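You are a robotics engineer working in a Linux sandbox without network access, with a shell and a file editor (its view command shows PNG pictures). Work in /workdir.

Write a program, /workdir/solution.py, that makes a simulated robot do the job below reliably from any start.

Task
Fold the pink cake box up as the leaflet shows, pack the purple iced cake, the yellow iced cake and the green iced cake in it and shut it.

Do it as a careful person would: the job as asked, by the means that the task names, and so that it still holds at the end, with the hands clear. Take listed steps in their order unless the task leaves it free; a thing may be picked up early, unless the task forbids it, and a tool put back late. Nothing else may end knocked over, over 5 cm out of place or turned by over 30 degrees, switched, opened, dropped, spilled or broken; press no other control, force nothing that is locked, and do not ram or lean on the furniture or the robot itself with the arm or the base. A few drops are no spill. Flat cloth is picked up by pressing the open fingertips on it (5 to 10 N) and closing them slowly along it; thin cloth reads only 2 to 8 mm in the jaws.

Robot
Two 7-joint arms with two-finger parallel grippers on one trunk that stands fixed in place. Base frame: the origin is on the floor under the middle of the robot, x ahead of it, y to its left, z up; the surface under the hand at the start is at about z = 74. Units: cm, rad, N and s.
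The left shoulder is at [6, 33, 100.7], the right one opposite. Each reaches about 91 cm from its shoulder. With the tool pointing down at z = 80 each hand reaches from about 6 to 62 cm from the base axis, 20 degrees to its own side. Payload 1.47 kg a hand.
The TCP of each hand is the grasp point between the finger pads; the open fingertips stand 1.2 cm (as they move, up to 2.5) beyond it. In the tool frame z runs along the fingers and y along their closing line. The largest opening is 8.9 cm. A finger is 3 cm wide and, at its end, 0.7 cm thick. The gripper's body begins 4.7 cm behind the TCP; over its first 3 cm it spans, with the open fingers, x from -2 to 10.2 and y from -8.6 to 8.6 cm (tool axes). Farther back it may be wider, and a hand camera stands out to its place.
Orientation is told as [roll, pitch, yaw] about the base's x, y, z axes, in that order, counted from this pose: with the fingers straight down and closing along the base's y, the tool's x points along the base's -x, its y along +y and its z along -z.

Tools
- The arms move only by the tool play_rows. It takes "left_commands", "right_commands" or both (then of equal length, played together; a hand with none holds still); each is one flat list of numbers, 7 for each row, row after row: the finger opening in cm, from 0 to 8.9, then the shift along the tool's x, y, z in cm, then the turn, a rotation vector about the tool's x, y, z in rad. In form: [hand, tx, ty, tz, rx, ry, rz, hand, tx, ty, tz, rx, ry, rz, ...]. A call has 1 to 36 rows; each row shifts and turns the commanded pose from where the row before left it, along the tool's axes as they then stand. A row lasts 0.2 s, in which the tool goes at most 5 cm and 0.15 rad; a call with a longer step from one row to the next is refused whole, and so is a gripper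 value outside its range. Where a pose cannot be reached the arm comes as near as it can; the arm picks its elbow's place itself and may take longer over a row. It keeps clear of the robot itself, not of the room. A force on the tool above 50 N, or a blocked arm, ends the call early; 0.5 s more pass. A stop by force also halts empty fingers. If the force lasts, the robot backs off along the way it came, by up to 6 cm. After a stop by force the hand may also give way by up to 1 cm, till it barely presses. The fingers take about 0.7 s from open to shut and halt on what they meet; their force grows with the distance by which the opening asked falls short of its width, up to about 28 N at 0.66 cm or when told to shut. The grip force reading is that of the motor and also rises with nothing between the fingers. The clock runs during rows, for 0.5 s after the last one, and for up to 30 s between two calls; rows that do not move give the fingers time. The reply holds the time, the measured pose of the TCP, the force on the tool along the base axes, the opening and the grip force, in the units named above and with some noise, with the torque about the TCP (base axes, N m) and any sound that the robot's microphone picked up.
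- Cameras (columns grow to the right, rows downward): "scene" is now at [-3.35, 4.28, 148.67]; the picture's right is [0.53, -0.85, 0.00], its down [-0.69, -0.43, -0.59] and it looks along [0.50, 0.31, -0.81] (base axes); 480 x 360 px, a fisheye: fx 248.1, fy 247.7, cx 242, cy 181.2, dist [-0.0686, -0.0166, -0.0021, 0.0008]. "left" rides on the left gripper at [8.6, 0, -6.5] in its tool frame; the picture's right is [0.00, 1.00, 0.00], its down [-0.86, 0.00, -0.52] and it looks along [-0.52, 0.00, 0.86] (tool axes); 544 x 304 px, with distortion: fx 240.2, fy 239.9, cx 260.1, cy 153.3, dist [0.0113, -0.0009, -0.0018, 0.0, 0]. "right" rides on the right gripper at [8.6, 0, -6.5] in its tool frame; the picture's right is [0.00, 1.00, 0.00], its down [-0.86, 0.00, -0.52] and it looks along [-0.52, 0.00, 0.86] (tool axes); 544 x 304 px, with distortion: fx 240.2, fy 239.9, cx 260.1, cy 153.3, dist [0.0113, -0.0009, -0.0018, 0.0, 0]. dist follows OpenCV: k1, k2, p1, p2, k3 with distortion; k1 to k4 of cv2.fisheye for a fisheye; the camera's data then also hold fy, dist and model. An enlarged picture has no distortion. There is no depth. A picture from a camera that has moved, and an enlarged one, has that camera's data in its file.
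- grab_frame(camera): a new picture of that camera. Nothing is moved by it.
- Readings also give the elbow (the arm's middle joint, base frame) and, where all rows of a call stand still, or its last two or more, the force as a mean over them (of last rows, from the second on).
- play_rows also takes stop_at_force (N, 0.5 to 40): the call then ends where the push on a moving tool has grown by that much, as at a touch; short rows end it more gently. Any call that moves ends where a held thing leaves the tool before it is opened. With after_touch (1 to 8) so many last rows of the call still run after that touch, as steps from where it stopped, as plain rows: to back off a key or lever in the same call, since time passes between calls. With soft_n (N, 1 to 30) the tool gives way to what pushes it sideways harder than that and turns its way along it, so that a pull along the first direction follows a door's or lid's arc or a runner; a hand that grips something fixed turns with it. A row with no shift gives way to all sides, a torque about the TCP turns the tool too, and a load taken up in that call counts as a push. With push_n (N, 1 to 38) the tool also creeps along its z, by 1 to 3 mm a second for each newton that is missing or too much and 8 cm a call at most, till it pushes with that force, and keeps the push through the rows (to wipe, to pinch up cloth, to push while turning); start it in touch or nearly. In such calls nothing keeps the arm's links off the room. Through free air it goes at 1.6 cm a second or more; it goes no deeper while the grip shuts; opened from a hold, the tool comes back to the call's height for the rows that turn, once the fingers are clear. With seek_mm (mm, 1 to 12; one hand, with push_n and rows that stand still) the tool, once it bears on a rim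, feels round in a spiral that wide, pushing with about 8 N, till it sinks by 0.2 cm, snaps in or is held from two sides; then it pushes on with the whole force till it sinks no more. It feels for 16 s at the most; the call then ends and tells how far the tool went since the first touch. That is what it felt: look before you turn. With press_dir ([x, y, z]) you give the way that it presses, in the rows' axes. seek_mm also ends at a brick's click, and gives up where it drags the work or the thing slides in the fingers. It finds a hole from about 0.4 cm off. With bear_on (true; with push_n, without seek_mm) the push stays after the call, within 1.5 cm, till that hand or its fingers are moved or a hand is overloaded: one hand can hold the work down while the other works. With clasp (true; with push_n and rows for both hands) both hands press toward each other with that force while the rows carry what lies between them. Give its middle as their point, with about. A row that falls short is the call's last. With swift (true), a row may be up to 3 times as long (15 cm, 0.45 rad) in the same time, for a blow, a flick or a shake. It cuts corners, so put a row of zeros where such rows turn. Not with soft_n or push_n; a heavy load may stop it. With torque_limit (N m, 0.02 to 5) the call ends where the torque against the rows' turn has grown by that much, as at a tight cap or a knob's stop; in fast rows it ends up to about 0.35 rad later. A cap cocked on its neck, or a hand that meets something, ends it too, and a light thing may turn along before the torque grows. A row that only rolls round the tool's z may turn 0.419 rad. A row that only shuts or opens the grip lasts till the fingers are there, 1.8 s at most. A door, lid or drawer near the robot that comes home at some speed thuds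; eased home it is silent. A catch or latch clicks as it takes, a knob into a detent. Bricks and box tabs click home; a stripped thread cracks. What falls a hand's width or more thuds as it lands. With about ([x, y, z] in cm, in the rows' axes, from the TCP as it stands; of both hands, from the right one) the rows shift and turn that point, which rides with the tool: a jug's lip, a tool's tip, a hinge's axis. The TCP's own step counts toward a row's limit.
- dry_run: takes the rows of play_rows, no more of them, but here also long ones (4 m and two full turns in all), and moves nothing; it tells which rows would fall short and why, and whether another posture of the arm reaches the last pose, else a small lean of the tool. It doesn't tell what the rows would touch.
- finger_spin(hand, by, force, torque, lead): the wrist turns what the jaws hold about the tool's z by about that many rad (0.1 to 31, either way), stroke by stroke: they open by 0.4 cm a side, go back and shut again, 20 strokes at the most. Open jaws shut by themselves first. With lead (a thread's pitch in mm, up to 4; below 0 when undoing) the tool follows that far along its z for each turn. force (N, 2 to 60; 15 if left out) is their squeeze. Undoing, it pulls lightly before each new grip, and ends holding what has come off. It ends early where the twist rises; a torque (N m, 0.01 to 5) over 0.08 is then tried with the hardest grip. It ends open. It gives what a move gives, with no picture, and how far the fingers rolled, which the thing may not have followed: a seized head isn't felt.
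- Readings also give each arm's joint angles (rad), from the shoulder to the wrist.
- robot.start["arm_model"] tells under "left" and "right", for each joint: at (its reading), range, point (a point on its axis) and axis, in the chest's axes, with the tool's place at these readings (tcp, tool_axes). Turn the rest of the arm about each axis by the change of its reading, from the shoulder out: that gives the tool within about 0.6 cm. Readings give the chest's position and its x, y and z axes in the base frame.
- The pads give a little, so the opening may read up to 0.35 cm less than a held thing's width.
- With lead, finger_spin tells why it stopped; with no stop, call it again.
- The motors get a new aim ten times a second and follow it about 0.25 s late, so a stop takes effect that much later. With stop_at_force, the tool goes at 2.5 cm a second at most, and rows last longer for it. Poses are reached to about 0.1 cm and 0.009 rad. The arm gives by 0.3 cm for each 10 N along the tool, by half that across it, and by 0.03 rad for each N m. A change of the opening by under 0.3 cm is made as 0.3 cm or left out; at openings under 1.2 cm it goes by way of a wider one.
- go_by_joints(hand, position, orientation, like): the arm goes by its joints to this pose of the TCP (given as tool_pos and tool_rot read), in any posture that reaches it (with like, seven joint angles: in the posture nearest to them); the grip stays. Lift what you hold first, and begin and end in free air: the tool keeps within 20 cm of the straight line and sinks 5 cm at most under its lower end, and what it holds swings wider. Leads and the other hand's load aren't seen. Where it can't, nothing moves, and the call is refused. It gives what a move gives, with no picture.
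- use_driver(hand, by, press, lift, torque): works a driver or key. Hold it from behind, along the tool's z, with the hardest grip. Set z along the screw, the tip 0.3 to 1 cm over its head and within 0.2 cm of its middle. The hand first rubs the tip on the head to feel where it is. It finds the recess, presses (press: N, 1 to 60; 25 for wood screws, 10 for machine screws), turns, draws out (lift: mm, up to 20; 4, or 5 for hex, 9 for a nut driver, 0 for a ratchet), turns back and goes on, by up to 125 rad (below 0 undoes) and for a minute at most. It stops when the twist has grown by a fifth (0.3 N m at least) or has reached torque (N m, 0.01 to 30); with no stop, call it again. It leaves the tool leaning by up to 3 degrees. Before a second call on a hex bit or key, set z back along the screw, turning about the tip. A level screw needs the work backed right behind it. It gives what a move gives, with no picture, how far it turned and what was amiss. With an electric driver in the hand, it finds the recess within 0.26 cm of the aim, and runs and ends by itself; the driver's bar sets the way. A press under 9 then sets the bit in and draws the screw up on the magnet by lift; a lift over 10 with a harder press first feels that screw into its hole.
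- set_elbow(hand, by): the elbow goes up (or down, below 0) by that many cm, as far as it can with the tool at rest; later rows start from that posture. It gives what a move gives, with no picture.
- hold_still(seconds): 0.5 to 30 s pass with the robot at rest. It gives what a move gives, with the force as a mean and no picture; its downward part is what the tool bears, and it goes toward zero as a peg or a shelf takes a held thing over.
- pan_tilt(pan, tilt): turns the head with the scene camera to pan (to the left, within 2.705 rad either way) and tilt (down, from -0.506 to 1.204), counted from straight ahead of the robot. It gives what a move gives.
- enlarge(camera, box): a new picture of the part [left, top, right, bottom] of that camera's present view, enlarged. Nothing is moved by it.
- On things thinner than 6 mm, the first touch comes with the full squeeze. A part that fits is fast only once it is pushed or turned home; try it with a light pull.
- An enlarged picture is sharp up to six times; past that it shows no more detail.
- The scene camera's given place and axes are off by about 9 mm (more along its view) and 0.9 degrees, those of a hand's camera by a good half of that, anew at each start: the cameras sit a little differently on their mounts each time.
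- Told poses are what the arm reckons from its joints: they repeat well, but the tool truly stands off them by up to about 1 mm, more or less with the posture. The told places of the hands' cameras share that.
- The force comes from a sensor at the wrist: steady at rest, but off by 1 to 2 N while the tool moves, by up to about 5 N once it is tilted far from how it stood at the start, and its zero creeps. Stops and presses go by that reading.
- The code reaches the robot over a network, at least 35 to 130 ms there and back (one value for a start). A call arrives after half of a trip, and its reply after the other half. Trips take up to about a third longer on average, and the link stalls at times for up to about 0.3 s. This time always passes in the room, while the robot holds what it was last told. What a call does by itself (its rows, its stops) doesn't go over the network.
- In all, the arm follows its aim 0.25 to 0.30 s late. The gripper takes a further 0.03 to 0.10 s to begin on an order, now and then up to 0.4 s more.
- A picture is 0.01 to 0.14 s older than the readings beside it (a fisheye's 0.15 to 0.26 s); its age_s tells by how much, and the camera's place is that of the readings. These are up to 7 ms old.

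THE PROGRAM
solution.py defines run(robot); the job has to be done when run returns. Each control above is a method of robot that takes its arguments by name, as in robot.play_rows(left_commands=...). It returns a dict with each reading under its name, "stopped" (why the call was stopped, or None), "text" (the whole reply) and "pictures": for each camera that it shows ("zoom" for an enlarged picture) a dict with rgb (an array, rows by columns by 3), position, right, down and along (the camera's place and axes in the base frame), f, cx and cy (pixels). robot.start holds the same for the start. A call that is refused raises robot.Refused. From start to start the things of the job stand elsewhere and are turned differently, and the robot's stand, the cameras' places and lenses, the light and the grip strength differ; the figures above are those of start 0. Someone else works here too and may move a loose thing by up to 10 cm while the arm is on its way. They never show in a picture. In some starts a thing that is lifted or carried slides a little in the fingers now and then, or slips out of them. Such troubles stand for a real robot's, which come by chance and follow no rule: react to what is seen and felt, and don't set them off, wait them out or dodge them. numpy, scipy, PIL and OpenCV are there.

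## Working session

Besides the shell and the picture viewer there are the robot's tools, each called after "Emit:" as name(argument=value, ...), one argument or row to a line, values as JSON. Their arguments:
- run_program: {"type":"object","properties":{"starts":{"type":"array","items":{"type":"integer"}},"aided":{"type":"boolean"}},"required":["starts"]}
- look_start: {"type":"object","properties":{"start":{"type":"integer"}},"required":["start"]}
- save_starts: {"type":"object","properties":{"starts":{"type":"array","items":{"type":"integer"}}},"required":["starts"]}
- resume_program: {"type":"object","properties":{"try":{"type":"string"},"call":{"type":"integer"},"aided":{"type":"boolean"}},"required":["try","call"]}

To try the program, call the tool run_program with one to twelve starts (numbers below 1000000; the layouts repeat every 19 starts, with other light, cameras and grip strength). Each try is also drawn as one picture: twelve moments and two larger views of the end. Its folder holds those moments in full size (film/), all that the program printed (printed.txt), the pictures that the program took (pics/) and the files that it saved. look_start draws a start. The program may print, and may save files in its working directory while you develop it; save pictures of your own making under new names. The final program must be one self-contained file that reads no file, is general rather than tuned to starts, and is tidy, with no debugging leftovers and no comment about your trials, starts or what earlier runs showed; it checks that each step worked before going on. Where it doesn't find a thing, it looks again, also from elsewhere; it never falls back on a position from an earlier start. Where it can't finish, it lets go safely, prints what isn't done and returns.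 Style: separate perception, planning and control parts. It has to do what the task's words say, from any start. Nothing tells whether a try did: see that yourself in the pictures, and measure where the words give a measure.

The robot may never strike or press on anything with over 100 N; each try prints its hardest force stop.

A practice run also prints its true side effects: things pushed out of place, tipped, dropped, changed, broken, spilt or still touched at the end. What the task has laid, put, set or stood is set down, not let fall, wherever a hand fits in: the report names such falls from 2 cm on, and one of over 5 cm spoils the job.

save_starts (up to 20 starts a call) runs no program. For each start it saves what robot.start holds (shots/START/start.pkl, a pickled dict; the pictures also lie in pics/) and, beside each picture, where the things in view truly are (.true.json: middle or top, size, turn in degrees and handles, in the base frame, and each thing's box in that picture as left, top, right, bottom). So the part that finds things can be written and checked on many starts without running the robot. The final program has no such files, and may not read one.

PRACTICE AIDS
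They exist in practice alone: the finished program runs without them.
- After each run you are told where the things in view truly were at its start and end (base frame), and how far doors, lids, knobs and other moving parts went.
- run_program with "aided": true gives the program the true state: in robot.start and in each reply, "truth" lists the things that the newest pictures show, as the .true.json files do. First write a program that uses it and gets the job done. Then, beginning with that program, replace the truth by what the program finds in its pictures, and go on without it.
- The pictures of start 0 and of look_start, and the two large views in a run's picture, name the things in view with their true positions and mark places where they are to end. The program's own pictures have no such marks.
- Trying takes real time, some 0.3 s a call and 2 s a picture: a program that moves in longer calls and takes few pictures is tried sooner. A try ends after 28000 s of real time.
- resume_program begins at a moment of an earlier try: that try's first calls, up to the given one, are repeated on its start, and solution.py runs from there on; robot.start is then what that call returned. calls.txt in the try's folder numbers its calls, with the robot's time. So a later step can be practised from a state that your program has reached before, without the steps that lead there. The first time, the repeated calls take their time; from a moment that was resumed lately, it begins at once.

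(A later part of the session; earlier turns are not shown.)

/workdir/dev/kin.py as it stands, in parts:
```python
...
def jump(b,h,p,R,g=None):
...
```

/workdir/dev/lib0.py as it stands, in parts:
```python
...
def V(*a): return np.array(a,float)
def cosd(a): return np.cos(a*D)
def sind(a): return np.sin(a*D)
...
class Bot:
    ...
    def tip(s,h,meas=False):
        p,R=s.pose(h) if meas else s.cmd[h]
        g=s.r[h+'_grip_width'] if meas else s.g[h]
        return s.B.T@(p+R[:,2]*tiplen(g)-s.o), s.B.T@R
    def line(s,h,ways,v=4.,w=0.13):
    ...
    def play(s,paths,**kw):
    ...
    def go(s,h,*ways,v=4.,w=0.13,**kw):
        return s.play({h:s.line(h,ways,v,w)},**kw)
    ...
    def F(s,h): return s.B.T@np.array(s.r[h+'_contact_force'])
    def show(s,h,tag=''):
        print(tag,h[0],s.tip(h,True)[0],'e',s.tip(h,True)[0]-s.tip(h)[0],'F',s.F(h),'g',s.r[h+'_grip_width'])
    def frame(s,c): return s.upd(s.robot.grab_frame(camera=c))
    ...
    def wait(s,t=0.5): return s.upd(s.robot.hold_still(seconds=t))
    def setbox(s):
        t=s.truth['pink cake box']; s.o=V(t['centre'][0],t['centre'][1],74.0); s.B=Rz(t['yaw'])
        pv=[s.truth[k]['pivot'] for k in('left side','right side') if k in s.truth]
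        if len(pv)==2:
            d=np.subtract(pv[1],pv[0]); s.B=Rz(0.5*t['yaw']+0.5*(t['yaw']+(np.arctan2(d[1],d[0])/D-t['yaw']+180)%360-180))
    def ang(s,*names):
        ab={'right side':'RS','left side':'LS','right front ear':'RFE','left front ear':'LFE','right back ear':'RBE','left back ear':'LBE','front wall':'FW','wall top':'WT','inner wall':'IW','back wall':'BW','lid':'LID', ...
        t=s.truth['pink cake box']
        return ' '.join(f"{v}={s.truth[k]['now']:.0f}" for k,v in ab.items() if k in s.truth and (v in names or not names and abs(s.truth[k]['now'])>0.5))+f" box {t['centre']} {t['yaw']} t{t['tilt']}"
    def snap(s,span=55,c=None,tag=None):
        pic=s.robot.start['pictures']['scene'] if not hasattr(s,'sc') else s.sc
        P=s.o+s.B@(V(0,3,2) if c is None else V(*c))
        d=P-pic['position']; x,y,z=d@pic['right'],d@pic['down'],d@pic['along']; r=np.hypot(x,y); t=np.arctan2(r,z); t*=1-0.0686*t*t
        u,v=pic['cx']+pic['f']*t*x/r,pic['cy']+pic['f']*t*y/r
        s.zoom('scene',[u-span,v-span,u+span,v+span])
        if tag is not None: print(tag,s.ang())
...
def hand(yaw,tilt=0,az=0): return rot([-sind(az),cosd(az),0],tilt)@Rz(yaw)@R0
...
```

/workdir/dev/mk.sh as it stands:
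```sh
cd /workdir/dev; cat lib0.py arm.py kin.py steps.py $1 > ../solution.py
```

View /tmp/a.png

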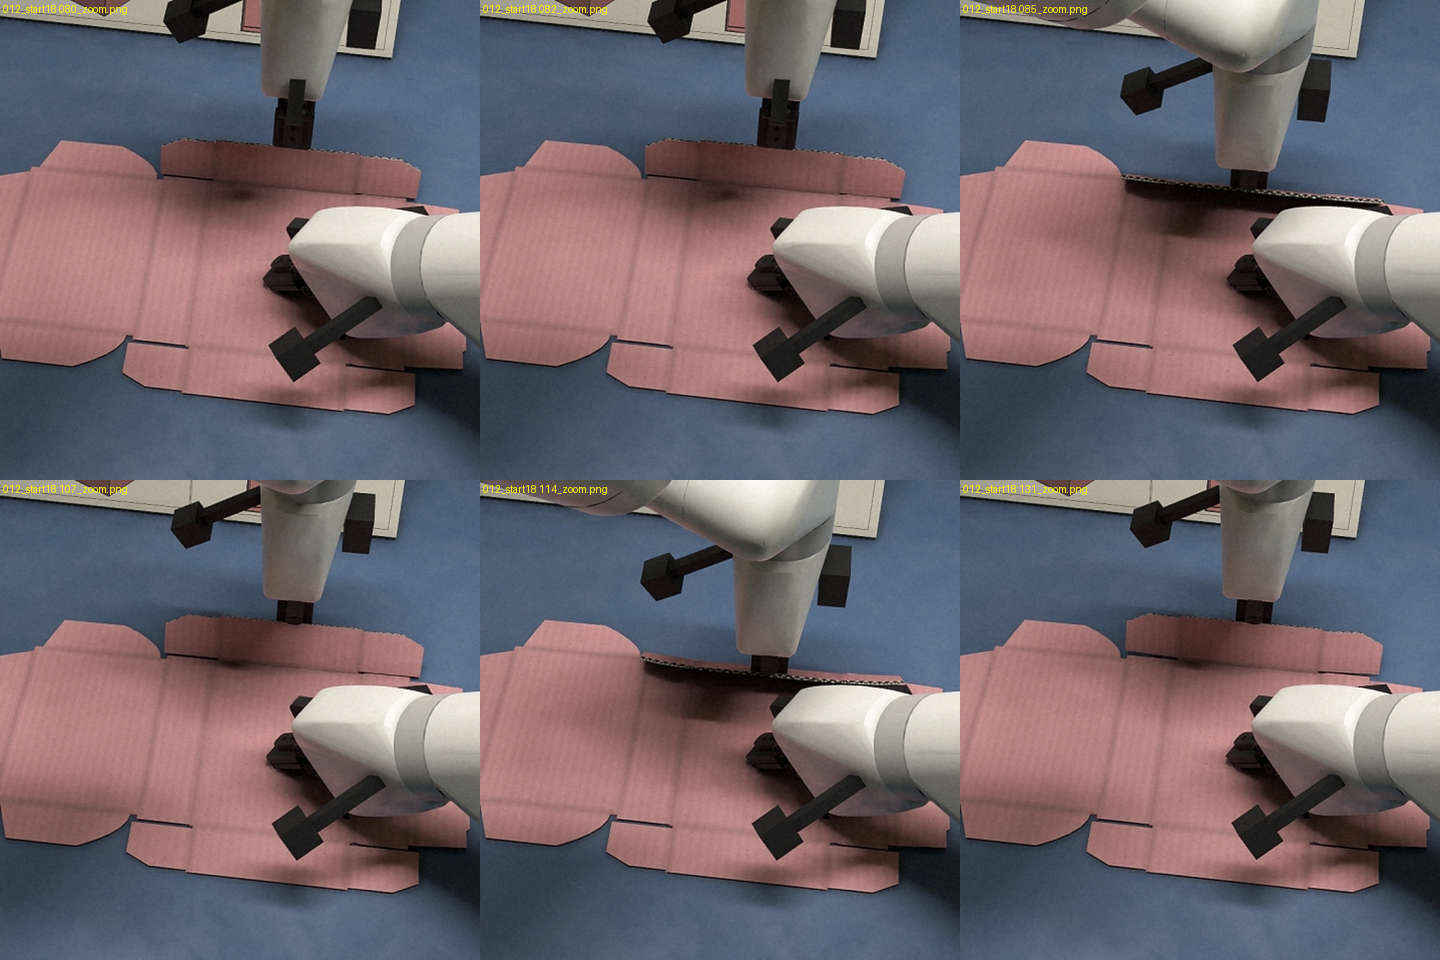

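```bash
cd /workdir
cat >> dev/steps.py <<'E'
Z=V(0,0,1)
def clear(b,h):
    p,R=b.tip(h); b.go(h,(p-R[:,2]*2+Z*2,),(V(p[0],p[1],14),))
def away(b,h):
    s=1 if h==L else -1
    if b.tip(h)[0][2]<12: clear(b,h)
    jump(b,h,(-3,s*22+2,18),hand(-180))
def hold(b,h,p,R,f=30,pre=(0,0)):
    jump(b,h,(*p,12),R,0); b.go(h,(V(*p,1.6),R,0))
    b.go(h,(V(*p,0),),v=0.3,stop_at_force=3)
    C=R@np.diag([1/9,1/9,1/20])@R.T; d=C@V(*pre,-f); d[2]=0; q=b.tip(h)[0]
    kw=dict(push_n=f,bear_on=True,press_dir=list(b.cmd[h][1].T@V(0,0,-1)))
    b.play({h:b.line(h,[(q+d,)]+[(None,)]*2,v=0.25)},**kw); b.show(h,'hold')
def fold(b,h,H,u,Lp,yaw,final,N=12,name=None,first=50,lean=4,stay=False):
    H=V(*H,0); u=V(*u,0); az=np.arctan2(u[1],u[0])/D; g=3.5
    R=hand(yaw,lean,az); ax=R[:,1]*np.sign(R[:,1]@u); o=-ax*g/2
    def at(r,z): return H+u*r+Z*z+o
    def where():
        p=b.tip(h,1)[0]-o-H; return V(p@u,p[2])
    jump(b,h,at(Lp+0.7,10),R,g); b.go(h,(at(Lp+0.7,0.8),R,g))
    b.go(h,(at(Lp+0.7,-0.6),),v=0.2,stop_at_force=2); z0=where()[1]
    b.go(h,(at(Lp+0.7,z0-0.1),),(at(Lp-0.7,z0-0.1),),v=0.4); e=where()[0]; print('edge',e,z0,b.F(h))
    ways=[(at(e-N/9,z0-0.1),)]
    for a in range(5,first+1,5):
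        T=min(a*0.35,4.5)*N/13
        ways.append((at(e+Lp*(cosd(a)-1)+(-N*cosd(a)-T*sind(a))/9,z0+Lp*sind(a)+(-N*sind(a)+T*cosd(a))/20),))
    b.go(h,*ways); b.snap(); print('lift',where(),b.F(h),b.ang(name))
    if stay: return
    ways=[]; r=Lp-1
    for a in list(range(80,final,10))+[final]:
        ways.append((at(Lp*cosd(a),r) if a<=90 else at(r*cosd(a)+0.1*sind(a),r*sind(a)+0.1-0.1*cosd(a)),))
    b.go(h,*ways,v=0.8); b.snap(); w=where(); print('over',w,np.arctan2(w[1]-0.1,w[0])/D,b.F(h),b.ang(name))
    b.go(h,*ways[::-1][1:],(at(Lp*0.7,r),),(at(Lp*0.7,10),),v=1); b.snap(); print('rest',b.ang())
def ear(b,h,sx,sy,sig,yaw,final=150,r=3.4,z=2.8,name=None):
    R=hand(yaw); H=V(sx*8.65,sy*6.4,0.14); e1=V(sx*cosd(sig),0,sind(sig)); n=V(-sx*sind(sig),0,cosd(sig))
    def at(be,gap=0):
        d=V(0,sy*cosd(be),0)+sind(be)*n; out=V(0,sy*sind(be),0)-cosd(be)*n
        t=4.15 if out[2]<0 else np.clip((z-H[2]-r*d[2])/e1[2],0.4,4.15)
        P=H+d*r+e1*t; m=V(out[0],out[1],0); m/=np.linalg.norm(m)
        return V(P[0],P[1],z)+m*(0.14+gap+1.5*abs(m@R[:,0])+0.65*abs(m@R[:,1]))
    jump(b,h,at(0,1.3)+Z*8,R,0); b.go(h,(at(0,1.3),))
    ways=[(at(a),) for a in list(range(0,final,15))+[final]]
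    b.go(h,*ways,v=1.2); b.snap(); print('ear',b.F(h),b.ang())
    b.go(h,*ways[::-1][1:-3],(at(45)+Z*8,),v=1.5); b.snap(); print('rest',b.ang())
E
cat > dev/e9.py <<'E'
def run(robot):
    b=Bot(robot); b.o=V(0,0,74)
    b.sc=b.frame('scene')['pictures']['scene']
    b.setbox(); b.snap(tag='start')
    away(b,Rr)
    hold(b,L,(0,0),hand(-180,40,75),pre=(-3,0))
    fold(b,Rr,(-8.65,0),(-1,0),4.3,-270,137,name='LS')
    away(b,Rr); away(b,L); b.snap(); b.setbox()
    hold(b,Rr,(-1,0),hand(-30,45,-120),pre=(3,0))
    fold(b,L,(8.65,0),(1,0),4.3,-90,137,name='RS')
    ear(b,L,1,1,b.truth['right side']['now'],-90)
    ear(b,L,-1,1,b.truth['left side']['now'],-90)
    away(b,L); away(b,Rr); b.snap(); b.setbox()
    hold(b,L,(0,2.5),hand(-90,22,90))
    ear(b,Rr,1,-1,b.truth['right side']['now'],-270)
    ear(b,Rr,-1,-1,b.truth['left side']['now'],-270)
E
sh dev/mk.sh e9.py
```

```text
(no output)
```

Emit:
resume_program(
  try="011_start18",
  call=45,
  aided=true,
)

```text
start 18: the program ran to its end; ended at 196 s after 73 calls; force stops 1, the hardest at 50 N; side effects: cake box is still touched; picture: runs/013_start18/film.png
truly, at the start (base frame, cm): pink cake box middle [47.5, 12.4, 74.1], turned -70.0 degrees; purple iced cake middle [45.3, 31.1, 75.2], turned -51.0 degrees; pink cake box inside top [47.7, 12.4, 74.3], turned -70.0 degrees; yellow iced cake middle [38.7, 41.2, 75.2], turned -82.0 degrees; green iced cake middle [50.7, -7.1, 75.2], turned -174.0 degrees; pink cake box left back ear middle [52.0, 25.5, 74.1], turned to 0.0 degrees (shut 90.0, open 0.0); pink cake box left side middle [43.8, 22.5, 74.1], turned to 0.0 degrees (shut 90.0, open 0.0); pink cake box left lid wing middle [60.5, 27.6, 74.1], turned to 0.0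 degrees (shut 90.0, open 0.0); pink cake box right front ear middle [42.8, -0.9, 74.1], turned to -0.0 degrees (shut 90.0, open 0.0); pink cake box left front ear middle [35.3, 19.4, 74.1], turned to -0.0 degrees (shut 90.0, open 0.0); pink cake box right side middle [51.3, 2.2, 74.1], turned to 0.0 degrees (shut 90.0, open 0.0); pink cake box front wall middle [39.2, 9.3, 74.1], turned to -0.0 degrees (shut 90.0, open 0.0); pink cake box wall top middle [36.9, 8.5, 74.1], turned to -0.0 degrees (shut 90.0, open 0.0); pink cake box inner wall middle [34.6, 7.6, 74.1], turned to 0.0 degrees (shut 90.0, open 0.0); pink cake box right back ear middle [59.5, 5.3, 74.1], turned to 0.0 degrees (shut 90.0, open 0.0); pink cake box back wall middle [55.8, 15.4, 74.1], turned to -0.0 degrees (shut 90.0, open 0.0)
truly, at the end (base frame, cm): pink cake box middle [49.4, 2.4, 74.1], turned 1.0 degrees; purple iced cake middle [47.9, 41.0, 75.2], turned -51.0 degrees; pink cake box inside top [49.4, 2.5, 74.3], turned 1.0 degrees; yellow iced cake middle [38.7, 41.2, 75.2], turned -82.0 degrees; green iced cake middle [30.9, -28.0, 75.2], turned -174.0 degrees; pink cake box back wall middle [49.3, 11.2, 74.1], turned to 0.2 degrees (shut 90.0, open 0.0); pink cake box right back ear middle [56.9, 9.4, 77.1], turned to 74.6 degrees (shut 90.0, open 0.0); pink cake box right side middle [59.1, 2.5, 76.1], turned to 62.1 degrees (shut 90.0, open 0.0); pink cake box left side middle [38.6, 2.2, 74.2], turned to 0.5 degrees (shut 90.0, open 0.0); pink cake box left back ear middle [38.5, 11.0, 74.2], turned to 0.5 degrees (shut 90.0, open 0.0); pink cake box front wall middle [49.5, -6.5, 74.2], turned to 0.1 degrees (shut 90.0, open 0.0); pink cake box right front ear middle [56.8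, -4.5, 77.3], turned to 76.5 degrees (shut 90.0, open 0.0); pink cake box left front ear middle [38.7, -6.8, 74.2], turned to 0.2 degrees (shut 90.0, open 0.0); pink cake box lid middle [49.2, 19.5, 74.2], turned to -0.1 degrees (shut 90.0, open 0.0); pink cake box wall top middle [49.6, -9.0, 74.2], turned to -0.0 degrees (shut 90.0, open 0.0); pink cake box left lid wing middle [39.4, 19.6, 74.2], turned to 0.0 degrees (shut 90.0, open 0.0)
truly, parts that move: pink cake box left back ear turns from 90 (shut) to 0 (open) degrees: 0 at the start, 0 to 0.5 on the way, 0.5 at the end; pink cake box left side turns from 90 (shut) to 0 (open) degrees: 0 at the start, 0 to 0.5 on the way, 0.5 at the end; pink cake box left lid wing turns from 90 (shut) to 0 (open) degrees: 0 at the start, 0 to 0.1 on the way, 0 at the end; pink cake box right front ear turns from 90 (shut) to 0 (open) degrees: -0 at the start, -0 to 145.3 on the way, 76.5 at the end; pink cake box left front ear turns from 90 (shut) to 0 (open) degrees: -0 at the start, -0 to 0.2 on the way, 0.2 at the end; pink cake box right side turns from 90 (shut) to 0 (open) degrees: 0 at the start, -0.1 to 132.1 on the way, 62.1 at the end; pink cake box front wall turns from 90 (shut) to 0 (open) degrees: -0 at the start, -0 to 0.1 on the way, 0.1 at the end; pink cake box wall top turns from 90 (shut) to 0 (open) degrees: -0 at the start, -0 to -0 on the way, -0 at the end
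start  box [48.2, 3.1, 74.2] 0.0 t0
hold l [0.09 0.01 0.55] e [0. 0. 0.] F [-6.3 -5.3 30.8] g 0.0
  stopped: stopped in row 5 (left hand): the force on the tool passed its limit at 50 N (the readings are from after the stop); the commanded pose is now the measured one
edge 3.939695131201564 0.01547182033961994 [0.2 0.  0.4]
lift [1.18 2.87] [-0.3 -0.1 -0.3] LS=0 box [49.6, 3.2, 74.1] 1.0 t0
over [-2.3   2.32] 135.96219117663074 [-0.2 -0.3 -0.2] LS=0 box [49.6, 3.2, 74.1] 1.0 t0
rest  box [49.6, 3.2, 74.1] 1.0 t0
hold r [-0.98 -0.01  0.65] e [0. 0. 0.] F [-4.98  1.09 30.5 ] g 0.0
edge 4.234815764712195 0.02547182033962503 [ 9.88 -1.17 -0.2 ]
lift [2.18 3.6 ] [7.91 0.76 5.2 ] RS=58 box [49.5, 3.3, 74.1] 1.0 t0
over [-2.14  2.54] 131.19142212735554 [ 4.18 -1.07  1.  ] RS=132 box [49.5, 3.3, 74.1] 1.0 t0
rest RS=68 box [49.5, 3.3, 74.1] 1.0 t0
ear [-0.  -0.1  0.4] RS=64 RBE=147 box [49.6, 3.3, 74.1] 1.0 t0
rest RS=63 RBE=75 box [49.6, 3.3, 74.1] 1.0 t0
ear [ 0.7   0.19 -0.7 ] RS=63 RBE=75 box [49.6, 3.3, 74.1] 1.0 t0
rest RS=63 RBE=75 box [49.6, 3.3, 74.1] 1.0 t0
  SHORT right 2.0 0.039 [0.304, 0.323, 0.047, 2.283, -1.365, -0.48, -0.792] stops so far: 1, the hardest at 50 N
hold l [0.07 2.49 0.73] e [0. 0. 0.] F [-11.92  -1.43  31.9 ] g 0.0
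ear [-0.1 -0.2  0.4] RS=62 RFE=145 RBE=75 box [49.3, 2.3, 74.1] 1.0 t0
rest RS=62 RFE=76 RBE=75 box [49.4, 2.3, 74.1] 1.0 t0
ear [ 0.   0.2 -0.3] RS=62 RFE=76 RBE=75 box [49.4, 2.4, 74.1] 1.0 t0
rest RS=62 RFE=76 RBE=75 box [49.4, 2.4, 74.1] 1.0 t0
```

```bash
cd /workdir; sed -n 44,70p runs/013_start18/calls.txt | cut -c1-200; ls runs/013_start18/pics | grep png | tr '\n' ' '
```

```text
44 72.8 s grab_frame
45 72.8 s enlarge
46 72.9 s grab_frame
47 72.9 s enlarge
48 74.0 s go_by_joints
49 75.9 s go_by_joints
50 77.3 s play_rows
51 78.9 s play_rows
52 80.7 s play_rows
53 81.9 s play_rows
54 85.3 s go_by_joints
55 86.5 s play_rows
56 88.4 s play_rows
57 90.2 s play_rows
58 93.0 s play_rows
59 93.0 s enlarge
60 95.0 s play_rows
61 95.1 s enlarge
62 98.8 s play_rows
63 98.9 s enlarge
64 99.9 s play_rows
65 103.2 s go_by_joints
66 104.5 s play_rows
67 106.5 s go_by_joints
68 106.5 s enlarge
69 107.9 s play_rows
70 110.8 s go_by_joints
059_zoom.png 060_scene.png 061_zoom.png 076_zoom.png 078_zoom.png 081_zoom.png 087_zoom.png 102_zoom.png 104_zoom.png 107_zoom.png 113_zoom.png 115_zoom.png 120_zoom.png 122_zoom.png 128_zoom.png 138_zoom.png 140_zoom.png 145_zoom.png 147_zoom.png 
```

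View /workdir/runs/013_start18/film.png

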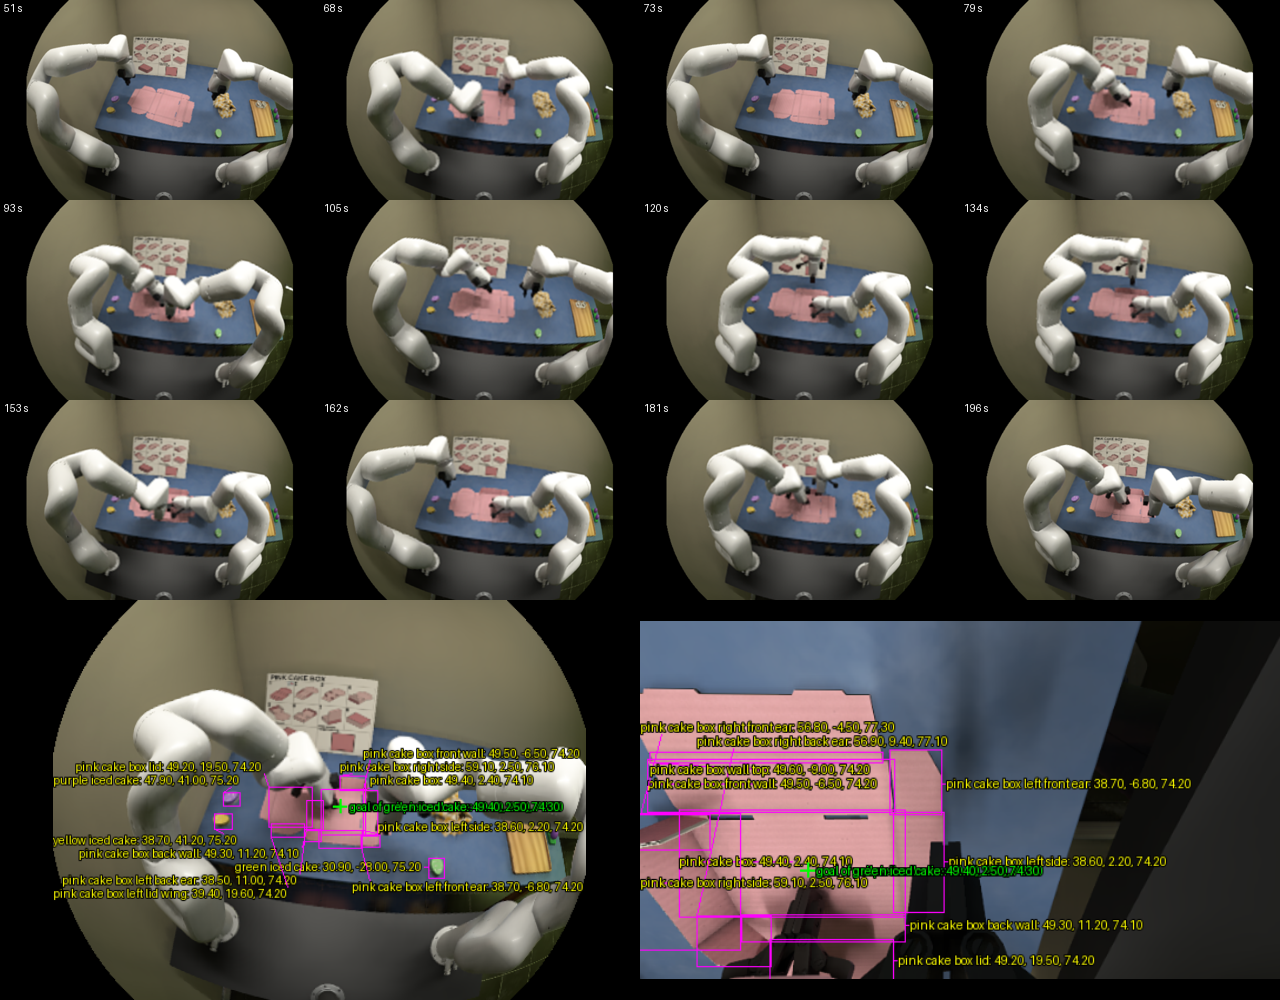

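```bash
cd /workdir; cat > dev/e10.py <<'E'
def st(b,tag):
    b.snap(); print(tag,'L',b.tip(L,1)[0],b.F(L),'R',b.tip(Rr,1)[0],b.F(Rr),b.ang('LS'))
def run(robot):
    b=Bot(robot); b.o=V(0,0,74)
    b.sc=b.frame('scene')['pictures']['scene']
    b.setbox(); st(b,'start')
    for p,R,h in (((0,0),hand(-180,40,75),L),):
        b.wait(); st(b,'free'); print(b.r['left_joint angles'])
        b.go(h,(V(*p,0),),v=0.3,stop_at_force=3); st(b,'touch')
        q=b.tip(h)[0]
        for dz in (0.3,0.6,0.9,1.2):
            b.go(h,(q-Z*dz,),(None,),(None,),v=0.3); st(b,'dz%.1f'%dz)
        for d in ((0.4,0),(0,0),(0,0.4),(0,0)):
            b.go(h,(q-Z*1.2+V(*d,0),),(None,),(None,),v=0.3); st(b,str(d))
        b.go(h,(q,)); st(b,'up')
        kw=dict(push_n=30,bear_on=True,press_dir=list(b.cmd[h][1].T@V(0,0,-1)))
        r=b.play({h:[b.cmd[h]+(0,)]*5},**kw); st(b,'push'); print(r['text'][-300:])
        b.wait(2); st(b,'2s')
    h=Rr; H=V(-8.65,0,0); u=V(-1,0,0); g=3.5; Lp=4.3
    R=hand(-270,4,180); ax=R[:,1]*np.sign(R[:,1]@u); o=-ax*g/2
    def at(r,z): return H+u*r+Z*z+o
    jump(b,h,at(Lp+0.7,10),R,g); st(b,'jump'); b.go(h,(at(Lp+0.7,0.8),R,g)); st(b,'down')
    b.go(h,(at(Lp+0.7,-0.6),),v=0.2,stop_at_force=2); st(b,'touch'); z0=(b.tip(h,1)[0]-o)[2]
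    for r in (0.7,0.2,-0.1,-0.4,-0.7,-1.0):
        b.go(h,(at(Lp+r,z0-0.1),),(None,),v=0.4); st(b,'r%.1f'%r)
E
sh dev/mk.sh e10.py
```

```text
(no output)
```

Emit:
resume_program(
  try="013_start18",
  call=51,
  aided=true,
)

```text
start 18: the program ran to its end; ended at 112 s after 47 calls; force stops 0; side effects: cake box is still touched; cake box left side is still touched; picture: runs/014_start18/film.png
truly, at the start (base frame, cm): pink cake box middle [47.5, 12.4, 74.1], turned -70.0 degrees; purple iced cake middle [45.3, 31.1, 75.2], turned -51.0 degrees; pink cake box inside top [47.7, 12.4, 74.3], turned -70.0 degrees; yellow iced cake middle [38.7, 41.2, 75.2], turned -82.0 degrees; green iced cake middle [50.7, -7.1, 75.2], turned -174.0 degrees; pink cake box left back ear middle [52.0, 25.5, 74.1], turned to 0.0 degrees (shut 90.0, open 0.0); pink cake box left side middle [43.8, 22.5, 74.1], turned to 0.0 degrees (shut 90.0, open 0.0); pink cake box left lid wing middle [60.5, 27.6, 74.1], turned to 0.0 degrees (shut 90.0, open 0.0); pink cake box right front ear middle [42.8, -0.9, 74.1], turned to -0.0 degrees (shut 90.0, open 0.0); pink cake box left front ear middle [35.3, 19.4, 74.1], turned to -0.0 degrees (shut 90.0, open 0.0); pink cake box right side middle [51.3, 2.2, 74.1], turned to 0.0 degrees (shut 90.0, open 0.0); pink cake box front wall middle [39.2, 9.3, 74.1], turned to -0.0 degrees (shut 90.0, open 0.0); pink cake box wall top middle [36.9, 8.5, 74.1], turned to -0.0 degrees (shut 90.0, open 0.0); pink cake box inner wall middle [34.6, 7.6, 74.1], turned to 0.0 degrees (shut 90.0, open 0.0); pink cake box right back ear middle [59.5, 5.3, 74.1], turned to 0.0 degrees (shut 90.0, open 0.0); pink cake box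 back wall middle [55.8, 15.4, 74.1], turned to -0.0 degrees (shut 90.0, open 0.0)
truly, at the end (base frame, cm): pink cake box middle [48.6, 2.9, 74.1], turned 0.0 degrees; purple iced cake middle [47.9, 41.0, 75.2], turned -51.0 degrees; pink cake box inside top [48.6, 3.0, 74.3], turned 0.0 degrees; yellow iced cake middle [38.7, 41.2, 75.2], turned -82.0 degrees; green iced cake middle [30.9, -28.0, 75.2], turned -174.0 degrees; pink cake box left side middle [37.8, 2.9, 74.1], turned to 0.0 degrees (shut 90.0, open 0.0); pink cake box back wall middle [48.7, 11.7, 74.1], turned to 0.1 degrees (shut 90.0, open 0.0); pink cake box left back ear middle [37.9, 11.7, 74.2], turned to 0.2 degrees (shut 90.0, open 0.0); pink cake box left front ear middle [37.8, -6.1, 74.2], turned to 0.2 degrees (shut 90.0, open 0.0); pink cake box front wall middle [48.6, -6.0, 74.2], turned to 0.0 degrees (shut 90.0, open 0.0); pink cake box right side middle [59.4, 2.8, 74.2], turned to 0.1 degrees (shut 90.0, open 0.0); pink cake box right back ear middle [59.5, 11.5, 74.2], turned to 0.3 degrees (shut 90.0, open 0.0); pink cake box wall top middle [48.5, -8.5, 74.2], turned to -0.0 degrees (shut 90.0, open 0.0); pink cake box right front ear middle [59.4, -6.2, 74.2], turned to 0.1 degrees (shut 90.0, open 0.0); pink cake box inner wall middle [48.5, -10.9, 74.2], turned to -0.0 degrees (shut 90.0, open 0.0); pink cake box lid middle [48.7, 20.0, 74.2], turned to -0.1 degrees (shut 90.0, open 0.0)
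truly, parts that move: pink cake box left back ear turns from 90 (shut) to 0 (open) degrees: 0 at the start, 0 to 0.2 on the way, 0.2 at the end; pink cake box left side turns from 90 (shut) to 0 (open) degrees: 0 at the start, 0 to 0.1 on the way, 0 at the end; pink cake box left lid wing turns from 90 (shut) to 0 (open) degrees: 0 at the start, 0 to 0.1 on the way, 0.1 at the end; pink cake box right front ear turns from 90 (shut) to 0 (open) degrees: -0 at the start, -0 to 0.1 on the way, 0.1 at the end; pink cake box left front ear turns from 90 (shut) to 0 (open) degrees: -0 at the start, -0 to 0.2 on the way, 0.2 at the end; pink cake box right side turns from 90 (shut) to 0 (open) degrees: 0 at the start, 0 to 0.1 on the way, 0.1 at the end; pink cake box front wall turns from 90 (shut) to 0 (open) degrees: -0 at the start, -0 to 0.1 on the way, 0 at the end; pink cake box wall top turns from 90 (shut) to 0 (open) degrees: -0 at the start, -0 to -0 on the way, -0 at the end
4.61  3.39 16.7 ] R [ -2.95 -20.01  18.01] [-0.1  0.1 -0.3] LS=0 box [48.2, 3.1, 74.1] 0.0 t0
dz1.2 L [ 0.1  -0.01  0.56] [-7.11  4.98 23.  ] R [ -2.96 -20.01  18.02] [-0.   0.1 -0.4] LS=0 box [48.2, 3.1, 74.1] 0.0 t0
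(0.4, 0) L [ 0.43 -0.11  0.57] [-7.31  3.68 23.2 ] R [ -2.96 -20.01  18.02] [-0.2  0.2 -0.3] LS=0 box [48.5, 3.0, 74.1] 0.0 t0
(0, 0) L [ 0.44 -0.12  0.56] [-0.4  0.8 19.6] R [ -2.95 -20.02  18.01] [-0.1  0.2 -0.3] LS=0 box [48.5, 3.0, 74.1] 0.0 t0
(0, 0.4) L [ 0.43 -0.11  0.57] [ 1.61 -4.8  17.6 ] R [ -2.94 -20.02  18.  ] [-0.1  0.2 -0.2] LS=0 box [48.5, 3.0, 74.1] 0.0 t0
(0, 0) L [ 0.42 -0.11  0.56] [-0.2  0.6 19.9] R [ -2.95 -20.02  18.01] [-0.2  0.2 -0.4] LS=0 box [48.5, 3.0, 74.1] 0.0 t0
up L [-0.    0.08  0.78] [0.2 0.7 2.6] R [ -2.92 -20.01  18.  ] [-0.1  0.1 -0.4] LS=0 box [48.3, 3.1, 74.1] 0.0 t0
push L [ 0.16 -0.06  0.53] [-10.02   7.57  31.  ] R [ -2.99 -20.01  18.02] [ 0.1 -0.1 -0.6] LS=0 box [48.4, 3.0, 74.1] 0.0 t0
les: [0.349, -0.127, 0.04, 2.248, 0.005, 1.019, 0.384]
right_elbow: [7.31, -32.31, 130.41]
left joints allow a turn about the tool's z of: [4.014, -3.665]
chest position: [-0.08, 0.01, 100.7]
chest axes: [[1.0, 0.0, 0.0007], [0.0, 1.0, -0.0001], [-0.0007, 0.0001, 1.0]]
head pan, tilt: [0.148, 0.949]
2s L [ 0.2  -0.08  0.53] [-9.22  7.37 30.4 ] R [ -2.99 -20.01  18.02] [ 0.   0.  -0.3] LS=0 box [48.4, 2.9, 74.1] 0.0 t0
jump L [ 0.22 -0.11  0.53] [-8.62  6.28 29.7 ] R [-12.02   0.02  10.13] [ 0.  -0.1 -0.2] LS=0 box [48.5, 2.9, 74.1] 0.0 t0
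down L [ 0.23 -0.11  0.53] [-7.82  6.18 29.1 ] R [-11.92   0.01   0.97] [-0.2 -0.3  0.4] LS=0 box [48.5, 2.9, 74.1] 0.0 t0
touch L [ 0.24 -0.12  0.53] [-7.72  5.88 29.6 ] R [-11.97   0.05   0.17] [ 0.   0.  -0.1] LS=0 box [48.5, 2.9, 74.1] 0.0 t0
r0.7 L [ 0.24 -0.12  0.53] [-7.82  5.78 29.4 ] R [-11.86   0.01   0.15] [-0.4  0.6  1.2] LS=0 box [48.5, 2.9, 74.1] 0.0 t0
r0.2 L [ 0.25 -0.13  0.53] [-7.62  6.08 29.2 ] R [-11.37  -0.06   0.12] [-1.2  0.1  2.1] LS=0 box [48.5, 2.9, 74.1] 0.0 t0
r-0.1 L [ 0.25 -0.13  0.53] [-7.52  5.98 29.3 ] R [-11.11  -0.02   0.15] [-1.6 -0.3  2.7] LS=0 box [48.5, 2.9, 74.1] 0.0 t0
r-0.4 L [ 0.26 -0.14  0.53] [-7.42  5.48 28.7 ] R [-10.86  -0.04   0.13] [-3.   -0.11  2.8 ] LS=0 box [48.5, 2.9, 74.1] 0.0 t0
r-0.7 L [ 0.28 -0.14  0.55] [-6.82  5.38 28.4 ] R [-10.77  -0.06   0.15] [-6.2  -0.42  4.1 ] LS=0 box [48.5, 2.9, 74.1] 0.0 t0
r-1.0 L [ 0.39 -0.15  0.54] [-5.41  4.58 29.6 ] R [-10.65  -0.05   0.1 ] [-8.6  -1.52  5.6 ] LS=0 box [48.6, 2.9, 74.1] 0.0 t0
```

```bash
cd /workdir; head -9 runs/014_start18/printed.txt
```

```text
start L [ 0.07 -0.04  0.78] [0.1 0.2 3.1] R [ -2.92 -20.01  18.  ] [-0.1  0.2 -0.6] LS=0 box [48.2, 3.1, 74.1] 0.0 t0
free L [ 0.07 -0.04  0.78] [ 0.3 -0.1  3.2] R [ -2.92 -20.02  18.  ] [-0.   0.4 -0.3] LS=0 box [48.2, 3.1, 74.1] 0.0 t0
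[0.309, 0.499, 0.065, 2.087, 1.04, 0.791, -0.483]
touch L [ 0.06 -0.02  0.77] [-0.5  0.7  3.3] R [ -2.92 -20.02  18.  ] [-0.   0.1 -0.5] LS=0 box [48.2, 3.1, 74.1] 0.0 t0
dz0.3 L [ 0.09 -0.01  0.69] [-0.2  0.9  6.4] R [ -2.93 -20.01  18.  ] [-0.1  0.1 -0.4] LS=0 box [48.2, 3.1, 74.1] 0.0 t0
dz0.6 L [ 0.07 -0.02  0.6 ] [-1.91  2.09 10.9 ] R [ -2.94 -20.01  18.  ] [-0.   0.2 -0.3] LS=0 box [48.2, 3.1, 74.1] 0.0 t0
dz0.9 L [ 0.07 -0.02  0.57] [-4.61  3.39 16.7 ] R [ -2.95 -20.01  18.01] [-0.1  0.1 -0.3] LS=0 box [48.2, 3.1, 74.1] 0.0 t0
dz1.2 L [ 0.1  -0.01  0.56] [-7.11  4.98 23.  ] R [ -2.96 -20.01  18.02] [-0.   0.1 -0.4] LS=0 box [48.2, 3.1, 74.1] 0.0 t0
(0.4, 0) L [ 0.43 -0.11  0.57] [-7.31  3.68 23.2 ] R [ -2.96 -20.01  18.02] [-0.2  0.2 -0.3] LS=0 box [48.5, 3.0, 74.1] 0.0 t0
```

```bash
cd /workdir; cat > dev/e10.py <<'E'
def st(b,tag):
    b.snap(); print(tag,'L',b.tip(L,1)[0],b.F(L),'R',b.tip(Rr,1)[0],b.F(Rr),b.ang('LS'))
def run(robot):
    b=Bot(robot); b.o=V(48.2,3.1,74); b.g[L]=0
    b.sc=b.frame('scene')['pictures']['scene']
    st(b,'start')
    h=Rr; H=V(-8.65,0,0); u=V(-1,0,0); g=3.5; Lp=4.3
    R=hand(-270,4,180); ax=R[:,1]*np.sign(R[:,1]@u); o=-ax*g/2
    def at(r,z): return H+u*r+Z*z+o
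    b.go(h,(at(Lp+0.7,0.8),R,g)); st(b,'down')
    b.go(h,(at(Lp+0.7,-0.6),),v=0.2,stop_at_force=2); st(b,'touch'); z0=(b.tip(h,1)[0]-o)[2]
    for r in (0.7,0.2,-0.1,-0.4,-0.7,-1.0):
        b.go(h,(at(Lp+r,z0-0.1),),(None,),v=0.4); st(b,'r%.1f'%r)
E
sh dev/mk.sh e10.py
```

```text
(no output)
```

Emit:
resume_program(
  try="013_start18",
  call=54,
  aided=true,
)

```text
start 18: the program ran to its end; ended at 95 s after 18 calls; force stops 0; side effects: cake box is still touched; cake box left side is still touched; picture: runs/015_start18/film.png
truly, at the start (base frame, cm): pink cake box middle [47.5, 12.4, 74.1], turned -70.0 degrees; purple iced cake middle [45.3, 31.1, 75.2], turned -51.0 degrees; pink cake box inside top [47.7, 12.4, 74.3], turned -70.0 degrees; yellow iced cake middle [38.7, 41.2, 75.2], turned -82.0 degrees; green iced cake middle [50.7, -7.1, 75.2], turned -174.0 degrees; pink cake box left back ear middle [52.0, 25.5, 74.1], turned to 0.0 degrees (shut 90.0, open 0.0); pink cake box left side middle [43.8, 22.5, 74.1], turned to 0.0 degrees (shut 90.0, open 0.0); pink cake box left lid wing middle [60.5, 27.6, 74.1], turned to 0.0 degrees (shut 90.0, open 0.0); pink cake box right front ear middle [42.8, -0.9, 74.1], turned to -0.0 degrees (shut 90.0, open 0.0); pink cake box left front ear middle [35.3, 19.4, 74.1], turned to -0.0 degrees (shut 90.0, open 0.0); pink cake box right side middle [51.3, 2.2, 74.1], turned to 0.0 degrees (shut 90.0, open 0.0); pink cake box front wall middle [39.2, 9.3, 74.1], turned to -0.0 degrees (shut 90.0, open 0.0); pink cake box wall top middle [36.9, 8.5, 74.1], turned to -0.0 degrees (shut 90.0, open 0.0); pink cake box inner wall middle [34.6, 7.6, 74.1], turned to 0.0 degrees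 (shut 90.0, open 0.0); pink cake box right back ear middle [59.5, 5.3, 74.1], turned to 0.0 degrees (shut 90.0, open 0.0); pink cake box back wall middle [55.8, 15.4, 74.1], turned to -0.0 degrees (shut 90.0, open 0.0)
truly, at the end (base frame, cm): pink cake box middle [48.6, 3.3, 74.1], turned 0.0 degrees; purple iced cake middle [47.9, 41.0, 75.2], turned -51.0 degrees; pink cake box inside top [48.6, 3.4, 74.3], turned 0.0 degrees; yellow iced cake middle [38.7, 41.2, 75.2], turned -82.0 degrees; green iced cake middle [30.9, -28.0, 75.2], turned -174.0 degrees; pink cake box left side middle [37.8, 3.2, 74.1], turned to 0.0 degrees (shut 90.0, open 0.0); pink cake box back wall middle [48.5, 12.1, 74.2], turned to 0.2 degrees (shut 90.0, open 0.0); pink cake box left back ear middle [37.8, 12.0, 74.2], turned to 0.4 degrees (shut 90.0, open 0.0); pink cake box left front ear middle [37.8, -5.8, 74.2], turned to 0.2 degrees (shut 90.0, open 0.0); pink cake box front wall middle [48.6, -5.6, 74.2], turned to 0.1 degrees (shut 90.0, open 0.0); pink cake box right side middle [59.4, 3.3, 74.2], turned to 0.2 degrees (shut 90.0, open 0.0); pink cake box wall top middle [48.6, -8.1, 74.2], turned to -0.0 degrees (shut 90.0, open 0.0); pink cake box right front ear middle [59.4, -5.7, 74.2], turned to 0.2 degrees (shut 90.0, open 0.0); pink cake box inner wall middle [48.7, -10.5, 74.2], turned to -0.0 degrees (shut 90.0, open 0.0); pink cake box lid middle [48.5, 20.4, 74.2], turned to -0.1 degrees (shut 90.0, open 0.0); pink cake box left lid wing middle [38.7, 20.6, 74.2], turned to 0.1 degrees (shut 90.0, open 0.0)
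truly, parts that move: pink cake box left back ear turns from 90 (shut) to 0 (open) degrees: 0 at the start, 0 to 0.4 on the way, 0.4 at the end; pink cake box left side turns from 90 (shut) to 0 (open) degrees: 0 at the start, 0 to 0.1 on the way, 0 at the end; pink cake box left lid wing turns from 90 (shut) to 0 (open) degrees: 0 at the start, 0 to 0.1 on the way, 0.1 at the end; pink cake box right front ear turns from 90 (shut) to 0 (open) degrees: -0 at the start, -0 to 0.2 on the way, 0.2 at the end; pink cake box left front ear turns from 90 (shut) to 0 (open) degrees: -0 at the start, -0 to 0.2 on the way, 0.2 at the end; pink cake box right side turns from 90 (shut) to 0 (open) degrees: 0 at the start, 0 to 0.2 on the way, 0.2 at the end; pink cake box front wall turns from 90 (shut) to 0 (open) degrees: -0 at the start, -0 to 0.1 on the way, 0.1 at the end; pink cake box wall top turns from 90 (shut) to 0 (open) degrees: -0 at the start, -0 to -0 on the way, -0 at the end
start L [0.08 0.02 0.54] [-5.9 -4.9 30.1] R [-11.97  -0.01  10.14] [-0.1 -0.3 -0.2] LS=0 box [48.2, 3.1, 74.1] 0.0 t0
down L [0.09 0.02 0.53] [-6.2 -5.  30.6] R [-11.82  -0.05   0.89] [-0.1 -0.1  0. ] LS=0 box [48.2, 3.1, 74.1] 0.0 t0
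touch L [0.09 0.02 0.53] [-6.  -4.7 30.3] R [-11.91  -0.02   0.15] [ 0.   0.  -0.1] LS=0 box [48.2, 3.1, 74.1] 0.0 t0
r0.7 L [0.09 0.03 0.53] [-6.  -5.1 30.5] R [-11.87  -0.     0.14] [-1.  -0.1  1.8] LS=0 box [48.2, 3.1, 74.1] 0.0 t0
r0.2 L [0.1  0.03 0.53] [-5.8 -5.1 30.4] R [-11.33  -0.01   0.15] [-0.7  0.4  1.8] LS=0 box [48.2, 3.1, 74.1] 0.0 t0
r-0.1 L [0.1  0.03 0.53] [-6.  -4.6 30.5] R [-11.13   0.02   0.12] [-1.9 -0.5  2.8] LS=0 box [48.2, 3.1, 74.1] 0.0 t0
r-0.4 L [0.11 0.03 0.53] [-5.6 -5.  30.2] R [-11.08   0.01   0.14] [-5.5 -0.3  4. ] LS=0 box [48.2, 3.1, 74.1] 0.0 t0
r-0.7 L [0.17 0.06 0.54] [-4.9 -4.7 29.4] R [-11.     0.04   0.13] [-8.3 -0.9  5.2] LS=0 box [48.3, 3.1, 74.1] 0.0 t0
r-1.0 L [0.41 0.25 0.54] [-1.7 -3.5 27.9] R [-10.68   0.08   0.12] [-8.3  0.5  4.6] LS=0 box [48.6, 3.3, 74.1] 0.0 t0
```

```bash
cd /workdir
python - <<'E'
s=open('dev/steps.py').read()
i=s.rindex('def hold('); j=s.index('def fold(')
s=s[:i]+'''def hold(b,h,p,R,f=30,pre=(0,0)):
    jump(b,h,(*p,12),R,0); b.go(h,(V(*p,1.4),R,0),(None,),(None,)); F0=b.F(h)
    b.go(h,(V(*p,0),),v=0.2,stop_at_force=3)
    kw=dict(bear_on=True,press_dir=list(b.cmd[h][1].T@V(0,0,-1))); d=V(0,0,0)
    for k,n in enumerate((12,f,f,f)):
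        b.play({h:b.line(h,[(b.tip(h)[0]+d,)]+[(None,)]*3,v=0.3)},push_n=n,**kw)
        F=b.F(h)-F0; e=F[:2]*(f/max(F[2],8) if k==0 else 1)-pre; print('hold',F,b.tip(h,1)[0])
        if k and np.linalg.norm(e)<2: break
        d=V(*e/16,0)
'''+s[j:]
open('dev/steps.py','w').write(s)
E
sed -i 's/pre=(-3,0)/pre=(5,0)/; s/pre=(3,0)/pre=(-5,0)/' dev/e9.py; sh dev/mk.sh e9.py
```

```text
(no output)
```

Emit:
resume_program(
  try="011_start18",
  call=45,
  aided=true,
)

```text
start 18: the program ran to its end; ended at 208 s after 81 calls; force stops 0; side effects: cake box is still touched; picture: runs/016_start18/film.png
truly, at the start (base frame, cm): pink cake box middle [47.5, 12.4, 74.1], turned -70.0 degrees; purple iced cake middle [45.3, 31.1, 75.2], turned -51.0 degrees; pink cake box inside top [47.7, 12.4, 74.3], turned -70.0 degrees; yellow iced cake middle [38.7, 41.2, 75.2], turned -82.0 degrees; green iced cake middle [50.7, -7.1, 75.2], turned -174.0 degrees; pink cake box left back ear middle [52.0, 25.5, 74.1], turned to 0.0 degrees (shut 90.0, open 0.0); pink cake box left side middle [43.8, 22.5, 74.1], turned to 0.0 degrees (shut 90.0, open 0.0); pink cake box left lid wing middle [60.5, 27.6, 74.1], turned to 0.0 degrees (shut 90.0, open 0.0); pink cake box right front ear middle [42.8, -0.9, 74.1], turned to -0.0 degrees (shut 90.0, open 0.0); pink cake box left front ear middle [35.3, 19.4, 74.1], turned to -0.0 degrees (shut 90.0, open 0.0); pink cake box right side middle [51.3, 2.2, 74.1], turned to 0.0 degrees (shut 90.0, open 0.0); pink cake box front wall middle [39.2, 9.3, 74.1], turned to -0.0 degrees (shut 90.0, open 0.0); pink cake box wall top middle [36.9, 8.5, 74.1], turned to -0.0 degrees (shut 90.0, open 0.0); pink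 cake box inner wall middle [34.6, 7.6, 74.1], turned to 0.0 degrees (shut 90.0, open 0.0); pink cake box right back ear middle [59.5, 5.3, 74.1], turned to 0.0 degrees (shut 90.0, open 0.0); pink cake box back wall middle [55.8, 15.4, 74.1], turned to -0.0 degrees (shut 90.0, open 0.0)
truly, at the end (base frame, cm): pink cake box middle [48.4, 2.4, 74.1], turned 0.0 degrees; purple iced cake middle [47.9, 41.0, 75.2], turned -51.0 degrees; pink cake box inside top [48.4, 2.5, 74.3], turned 0.0 degrees; yellow iced cake middle [38.7, 41.2, 75.2], turned -82.0 degrees; green iced cake middle [30.9, -28.0, 75.2], turned -174.0 degrees; pink cake box back wall middle [48.3, 11.2, 74.1], turned to 0.2 degrees (shut 90.0, open 0.0); pink cake box right back ear middle [56.0, 9.4, 77.2], turned to 74.9 degrees (shut 90.0, open 0.0); pink cake box right side middle [58.1, 2.4, 76.0], turned to 60.7 degrees (shut 90.0, open 0.0); pink cake box left side middle [37.5, 2.3, 74.2], turned to 0.5 degrees (shut 90.0, open 0.0); pink cake box left back ear middle [37.5, 11.0, 74.2], turned to 0.2 degrees (shut 90.0, open 0.0); pink cake box front wall middle [48.4, -6.5, 74.2], turned to 0.2 degrees (shut 90.0, open 0.0); pink cake box right front ear middle [55.8, -4.6, 77.3], turned to 74.4 degrees (shut 90.0, open 0.0); pink cake box left front ear middle [37.6, -6.7, 74.2], turned to 0.2 degrees (shut 90.0, open 0.0); pink cake box lid middle [48.3, 19.5, 74.2], turned to -0.1 degrees (shut 90.0, open 0.0); pink cake box wall top middle [48.4, -9.0, 74.2], turned to -0.0 degrees (shut 90.0, open 0.0); pink cake box left lid wing middle [38.5, 19.7, 74.2], turned to 0.0 degrees (shut 90.0, open 0.0)
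truly, parts that move: pink cake box left back ear turns from 90 (shut) to 0 (open) degrees: 0 at the start, 0 to 0.2 on the way, 0.2 at the end; pink cake box left side turns from 90 (shut) to 0 (open) degrees: 0 at the start, 0 to 0.5 on the way, 0.5 at the end; pink cake box left lid wing turns from 90 (shut) to 0 (open) degrees: 0 at the start, 0 to 0.1 on the way, 0 at the end; pink cake box right front ear turns from 90 (shut) to 0 (open) degrees: -0 at the start, -0 to 147.3 on the way, 74.4 at the end; pink cake box left front ear turns from 90 (shut) to 0 (open) degrees: -0 at the start, -0 to 0.2 on the way, 0.2 at the end; pink cake box right side turns from 90 (shut) to 0 (open) degrees: 0 at the start, 0 to 130 on the way, 60.7 at the end; pink cake box front wall turns from 90 (shut) to 0 (open) degrees: -0 at the start, -0 to 0.3 on the way, 0.2 at the end; pink cake box wall top turns from 90 (shut) to 0 (open) degrees: -0 at the start, -0 to -0 on the way, -0 at the end
start  box [48.2, 3.1, 74.2] 0.0 t0
hold [-4.1  2.9 11.5] [ 0.06 -0.05  0.61]
hold [ 3.1 -2.6 28.1] [ 0.06 -0.04  0.51]
hold [ 2.8  0.3 28.7] [ 0.05 -0.03  0.51]
hold [ 5.8 -1.2 28.6] [ 0.05 -0.04  0.5 ]
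edge 4.155585683583912 0.025641467013691882 [-10.1  -1.3   5.6]
  (left)lift [1.45 2.93] [ 0.  -0.3 -0.4] LS=0 box [48.8, 3.1, 74.1] 0.0 t0
over [-2.36  2.44] 135.27999893026148 [-0.2 -0.2 -0.2] LS=0 box [48.8, 3.1, 74.1] 0.0 t0
rest  box [48.8, 3.1, 74.1] 0.0 t0
hold [-2.3 -1.1 11.5] [-0.95  0.1   0.64]
hold [-8.4 -5.3 31.3] [-0.95  0.1   0.64]
hold [-3.8  0.5 31.7] [-0.95  0.1   0.66]
edge 4.262671986019878 0.005130055390502181 [10.7 -2.3 -0.4]
lift [2.22 3.54] [8.1 1.  4.7] RS=57 box [48.7, 3.2, 74.1] 1.0 t0
over [-2.1   2.66] 129.41022354342155 [2.5 0.7 2.2] RS=130 box [48.7, 3.2, 74.1] 1.0 t0
rest RS=66 box [48.7, 3.2, 74.1] 1.0 t0
ear [-0.2  0.5  0. ] RS=61 RBE=148 box [48.7, 3.2, 74.1] 1.0 t0
rest RS=60 RBE=75 box [48.7, 3.2, 74.1] 1.0 t0
ear [ 0.   0.  -0.1] RS=60 RBE=75 box [48.7, 3.2, 74.1] 1.0 t0
rest RS=60 RBE=75 box [48.7, 3.2, 74.1] 1.0 t0
  SHORT right 1.9 0.035 [0.37, 0.29, -0.003, 2.337, -1.286, -0.483, -0.836] head pan, tilt: [0.148, 0.949]
jump right [ 0.39 -0.11 -0.    2.23  0.    1.02  0.39] [0.506, -0.113, -0.119, 2.234, -0.014, 1.019, 0.4] None low 87.81552434114992 87.81552434114992 94.46160713602958
hold [-3.59  3.01 11.5 ] [0.09 2.5  0.76]
hold [-2.2  -1.29 30.3 ] [0.09 2.5  0.75]
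hold [-0.6 -0.4 28.2] [0.09 2.5  0.75]
ear [-0.4 -0.1  0.2] RS=61 RFE=147 RBE=75 box [48.4, 2.3, 74.1] 0.0 t0
rest RS=61 RFE=74 RBE=75 box [48.4, 2.3, 74.1] 0.0 t0
ear [-0.  -0.1  0. ] RS=61 RFE=74 RBE=75 box [48.4, 2.4, 74.1] 0.0 t0
rest RS=61 RFE=74 RBE=75 box [48.4, 2.4, 74.1] 0.0 t0
```

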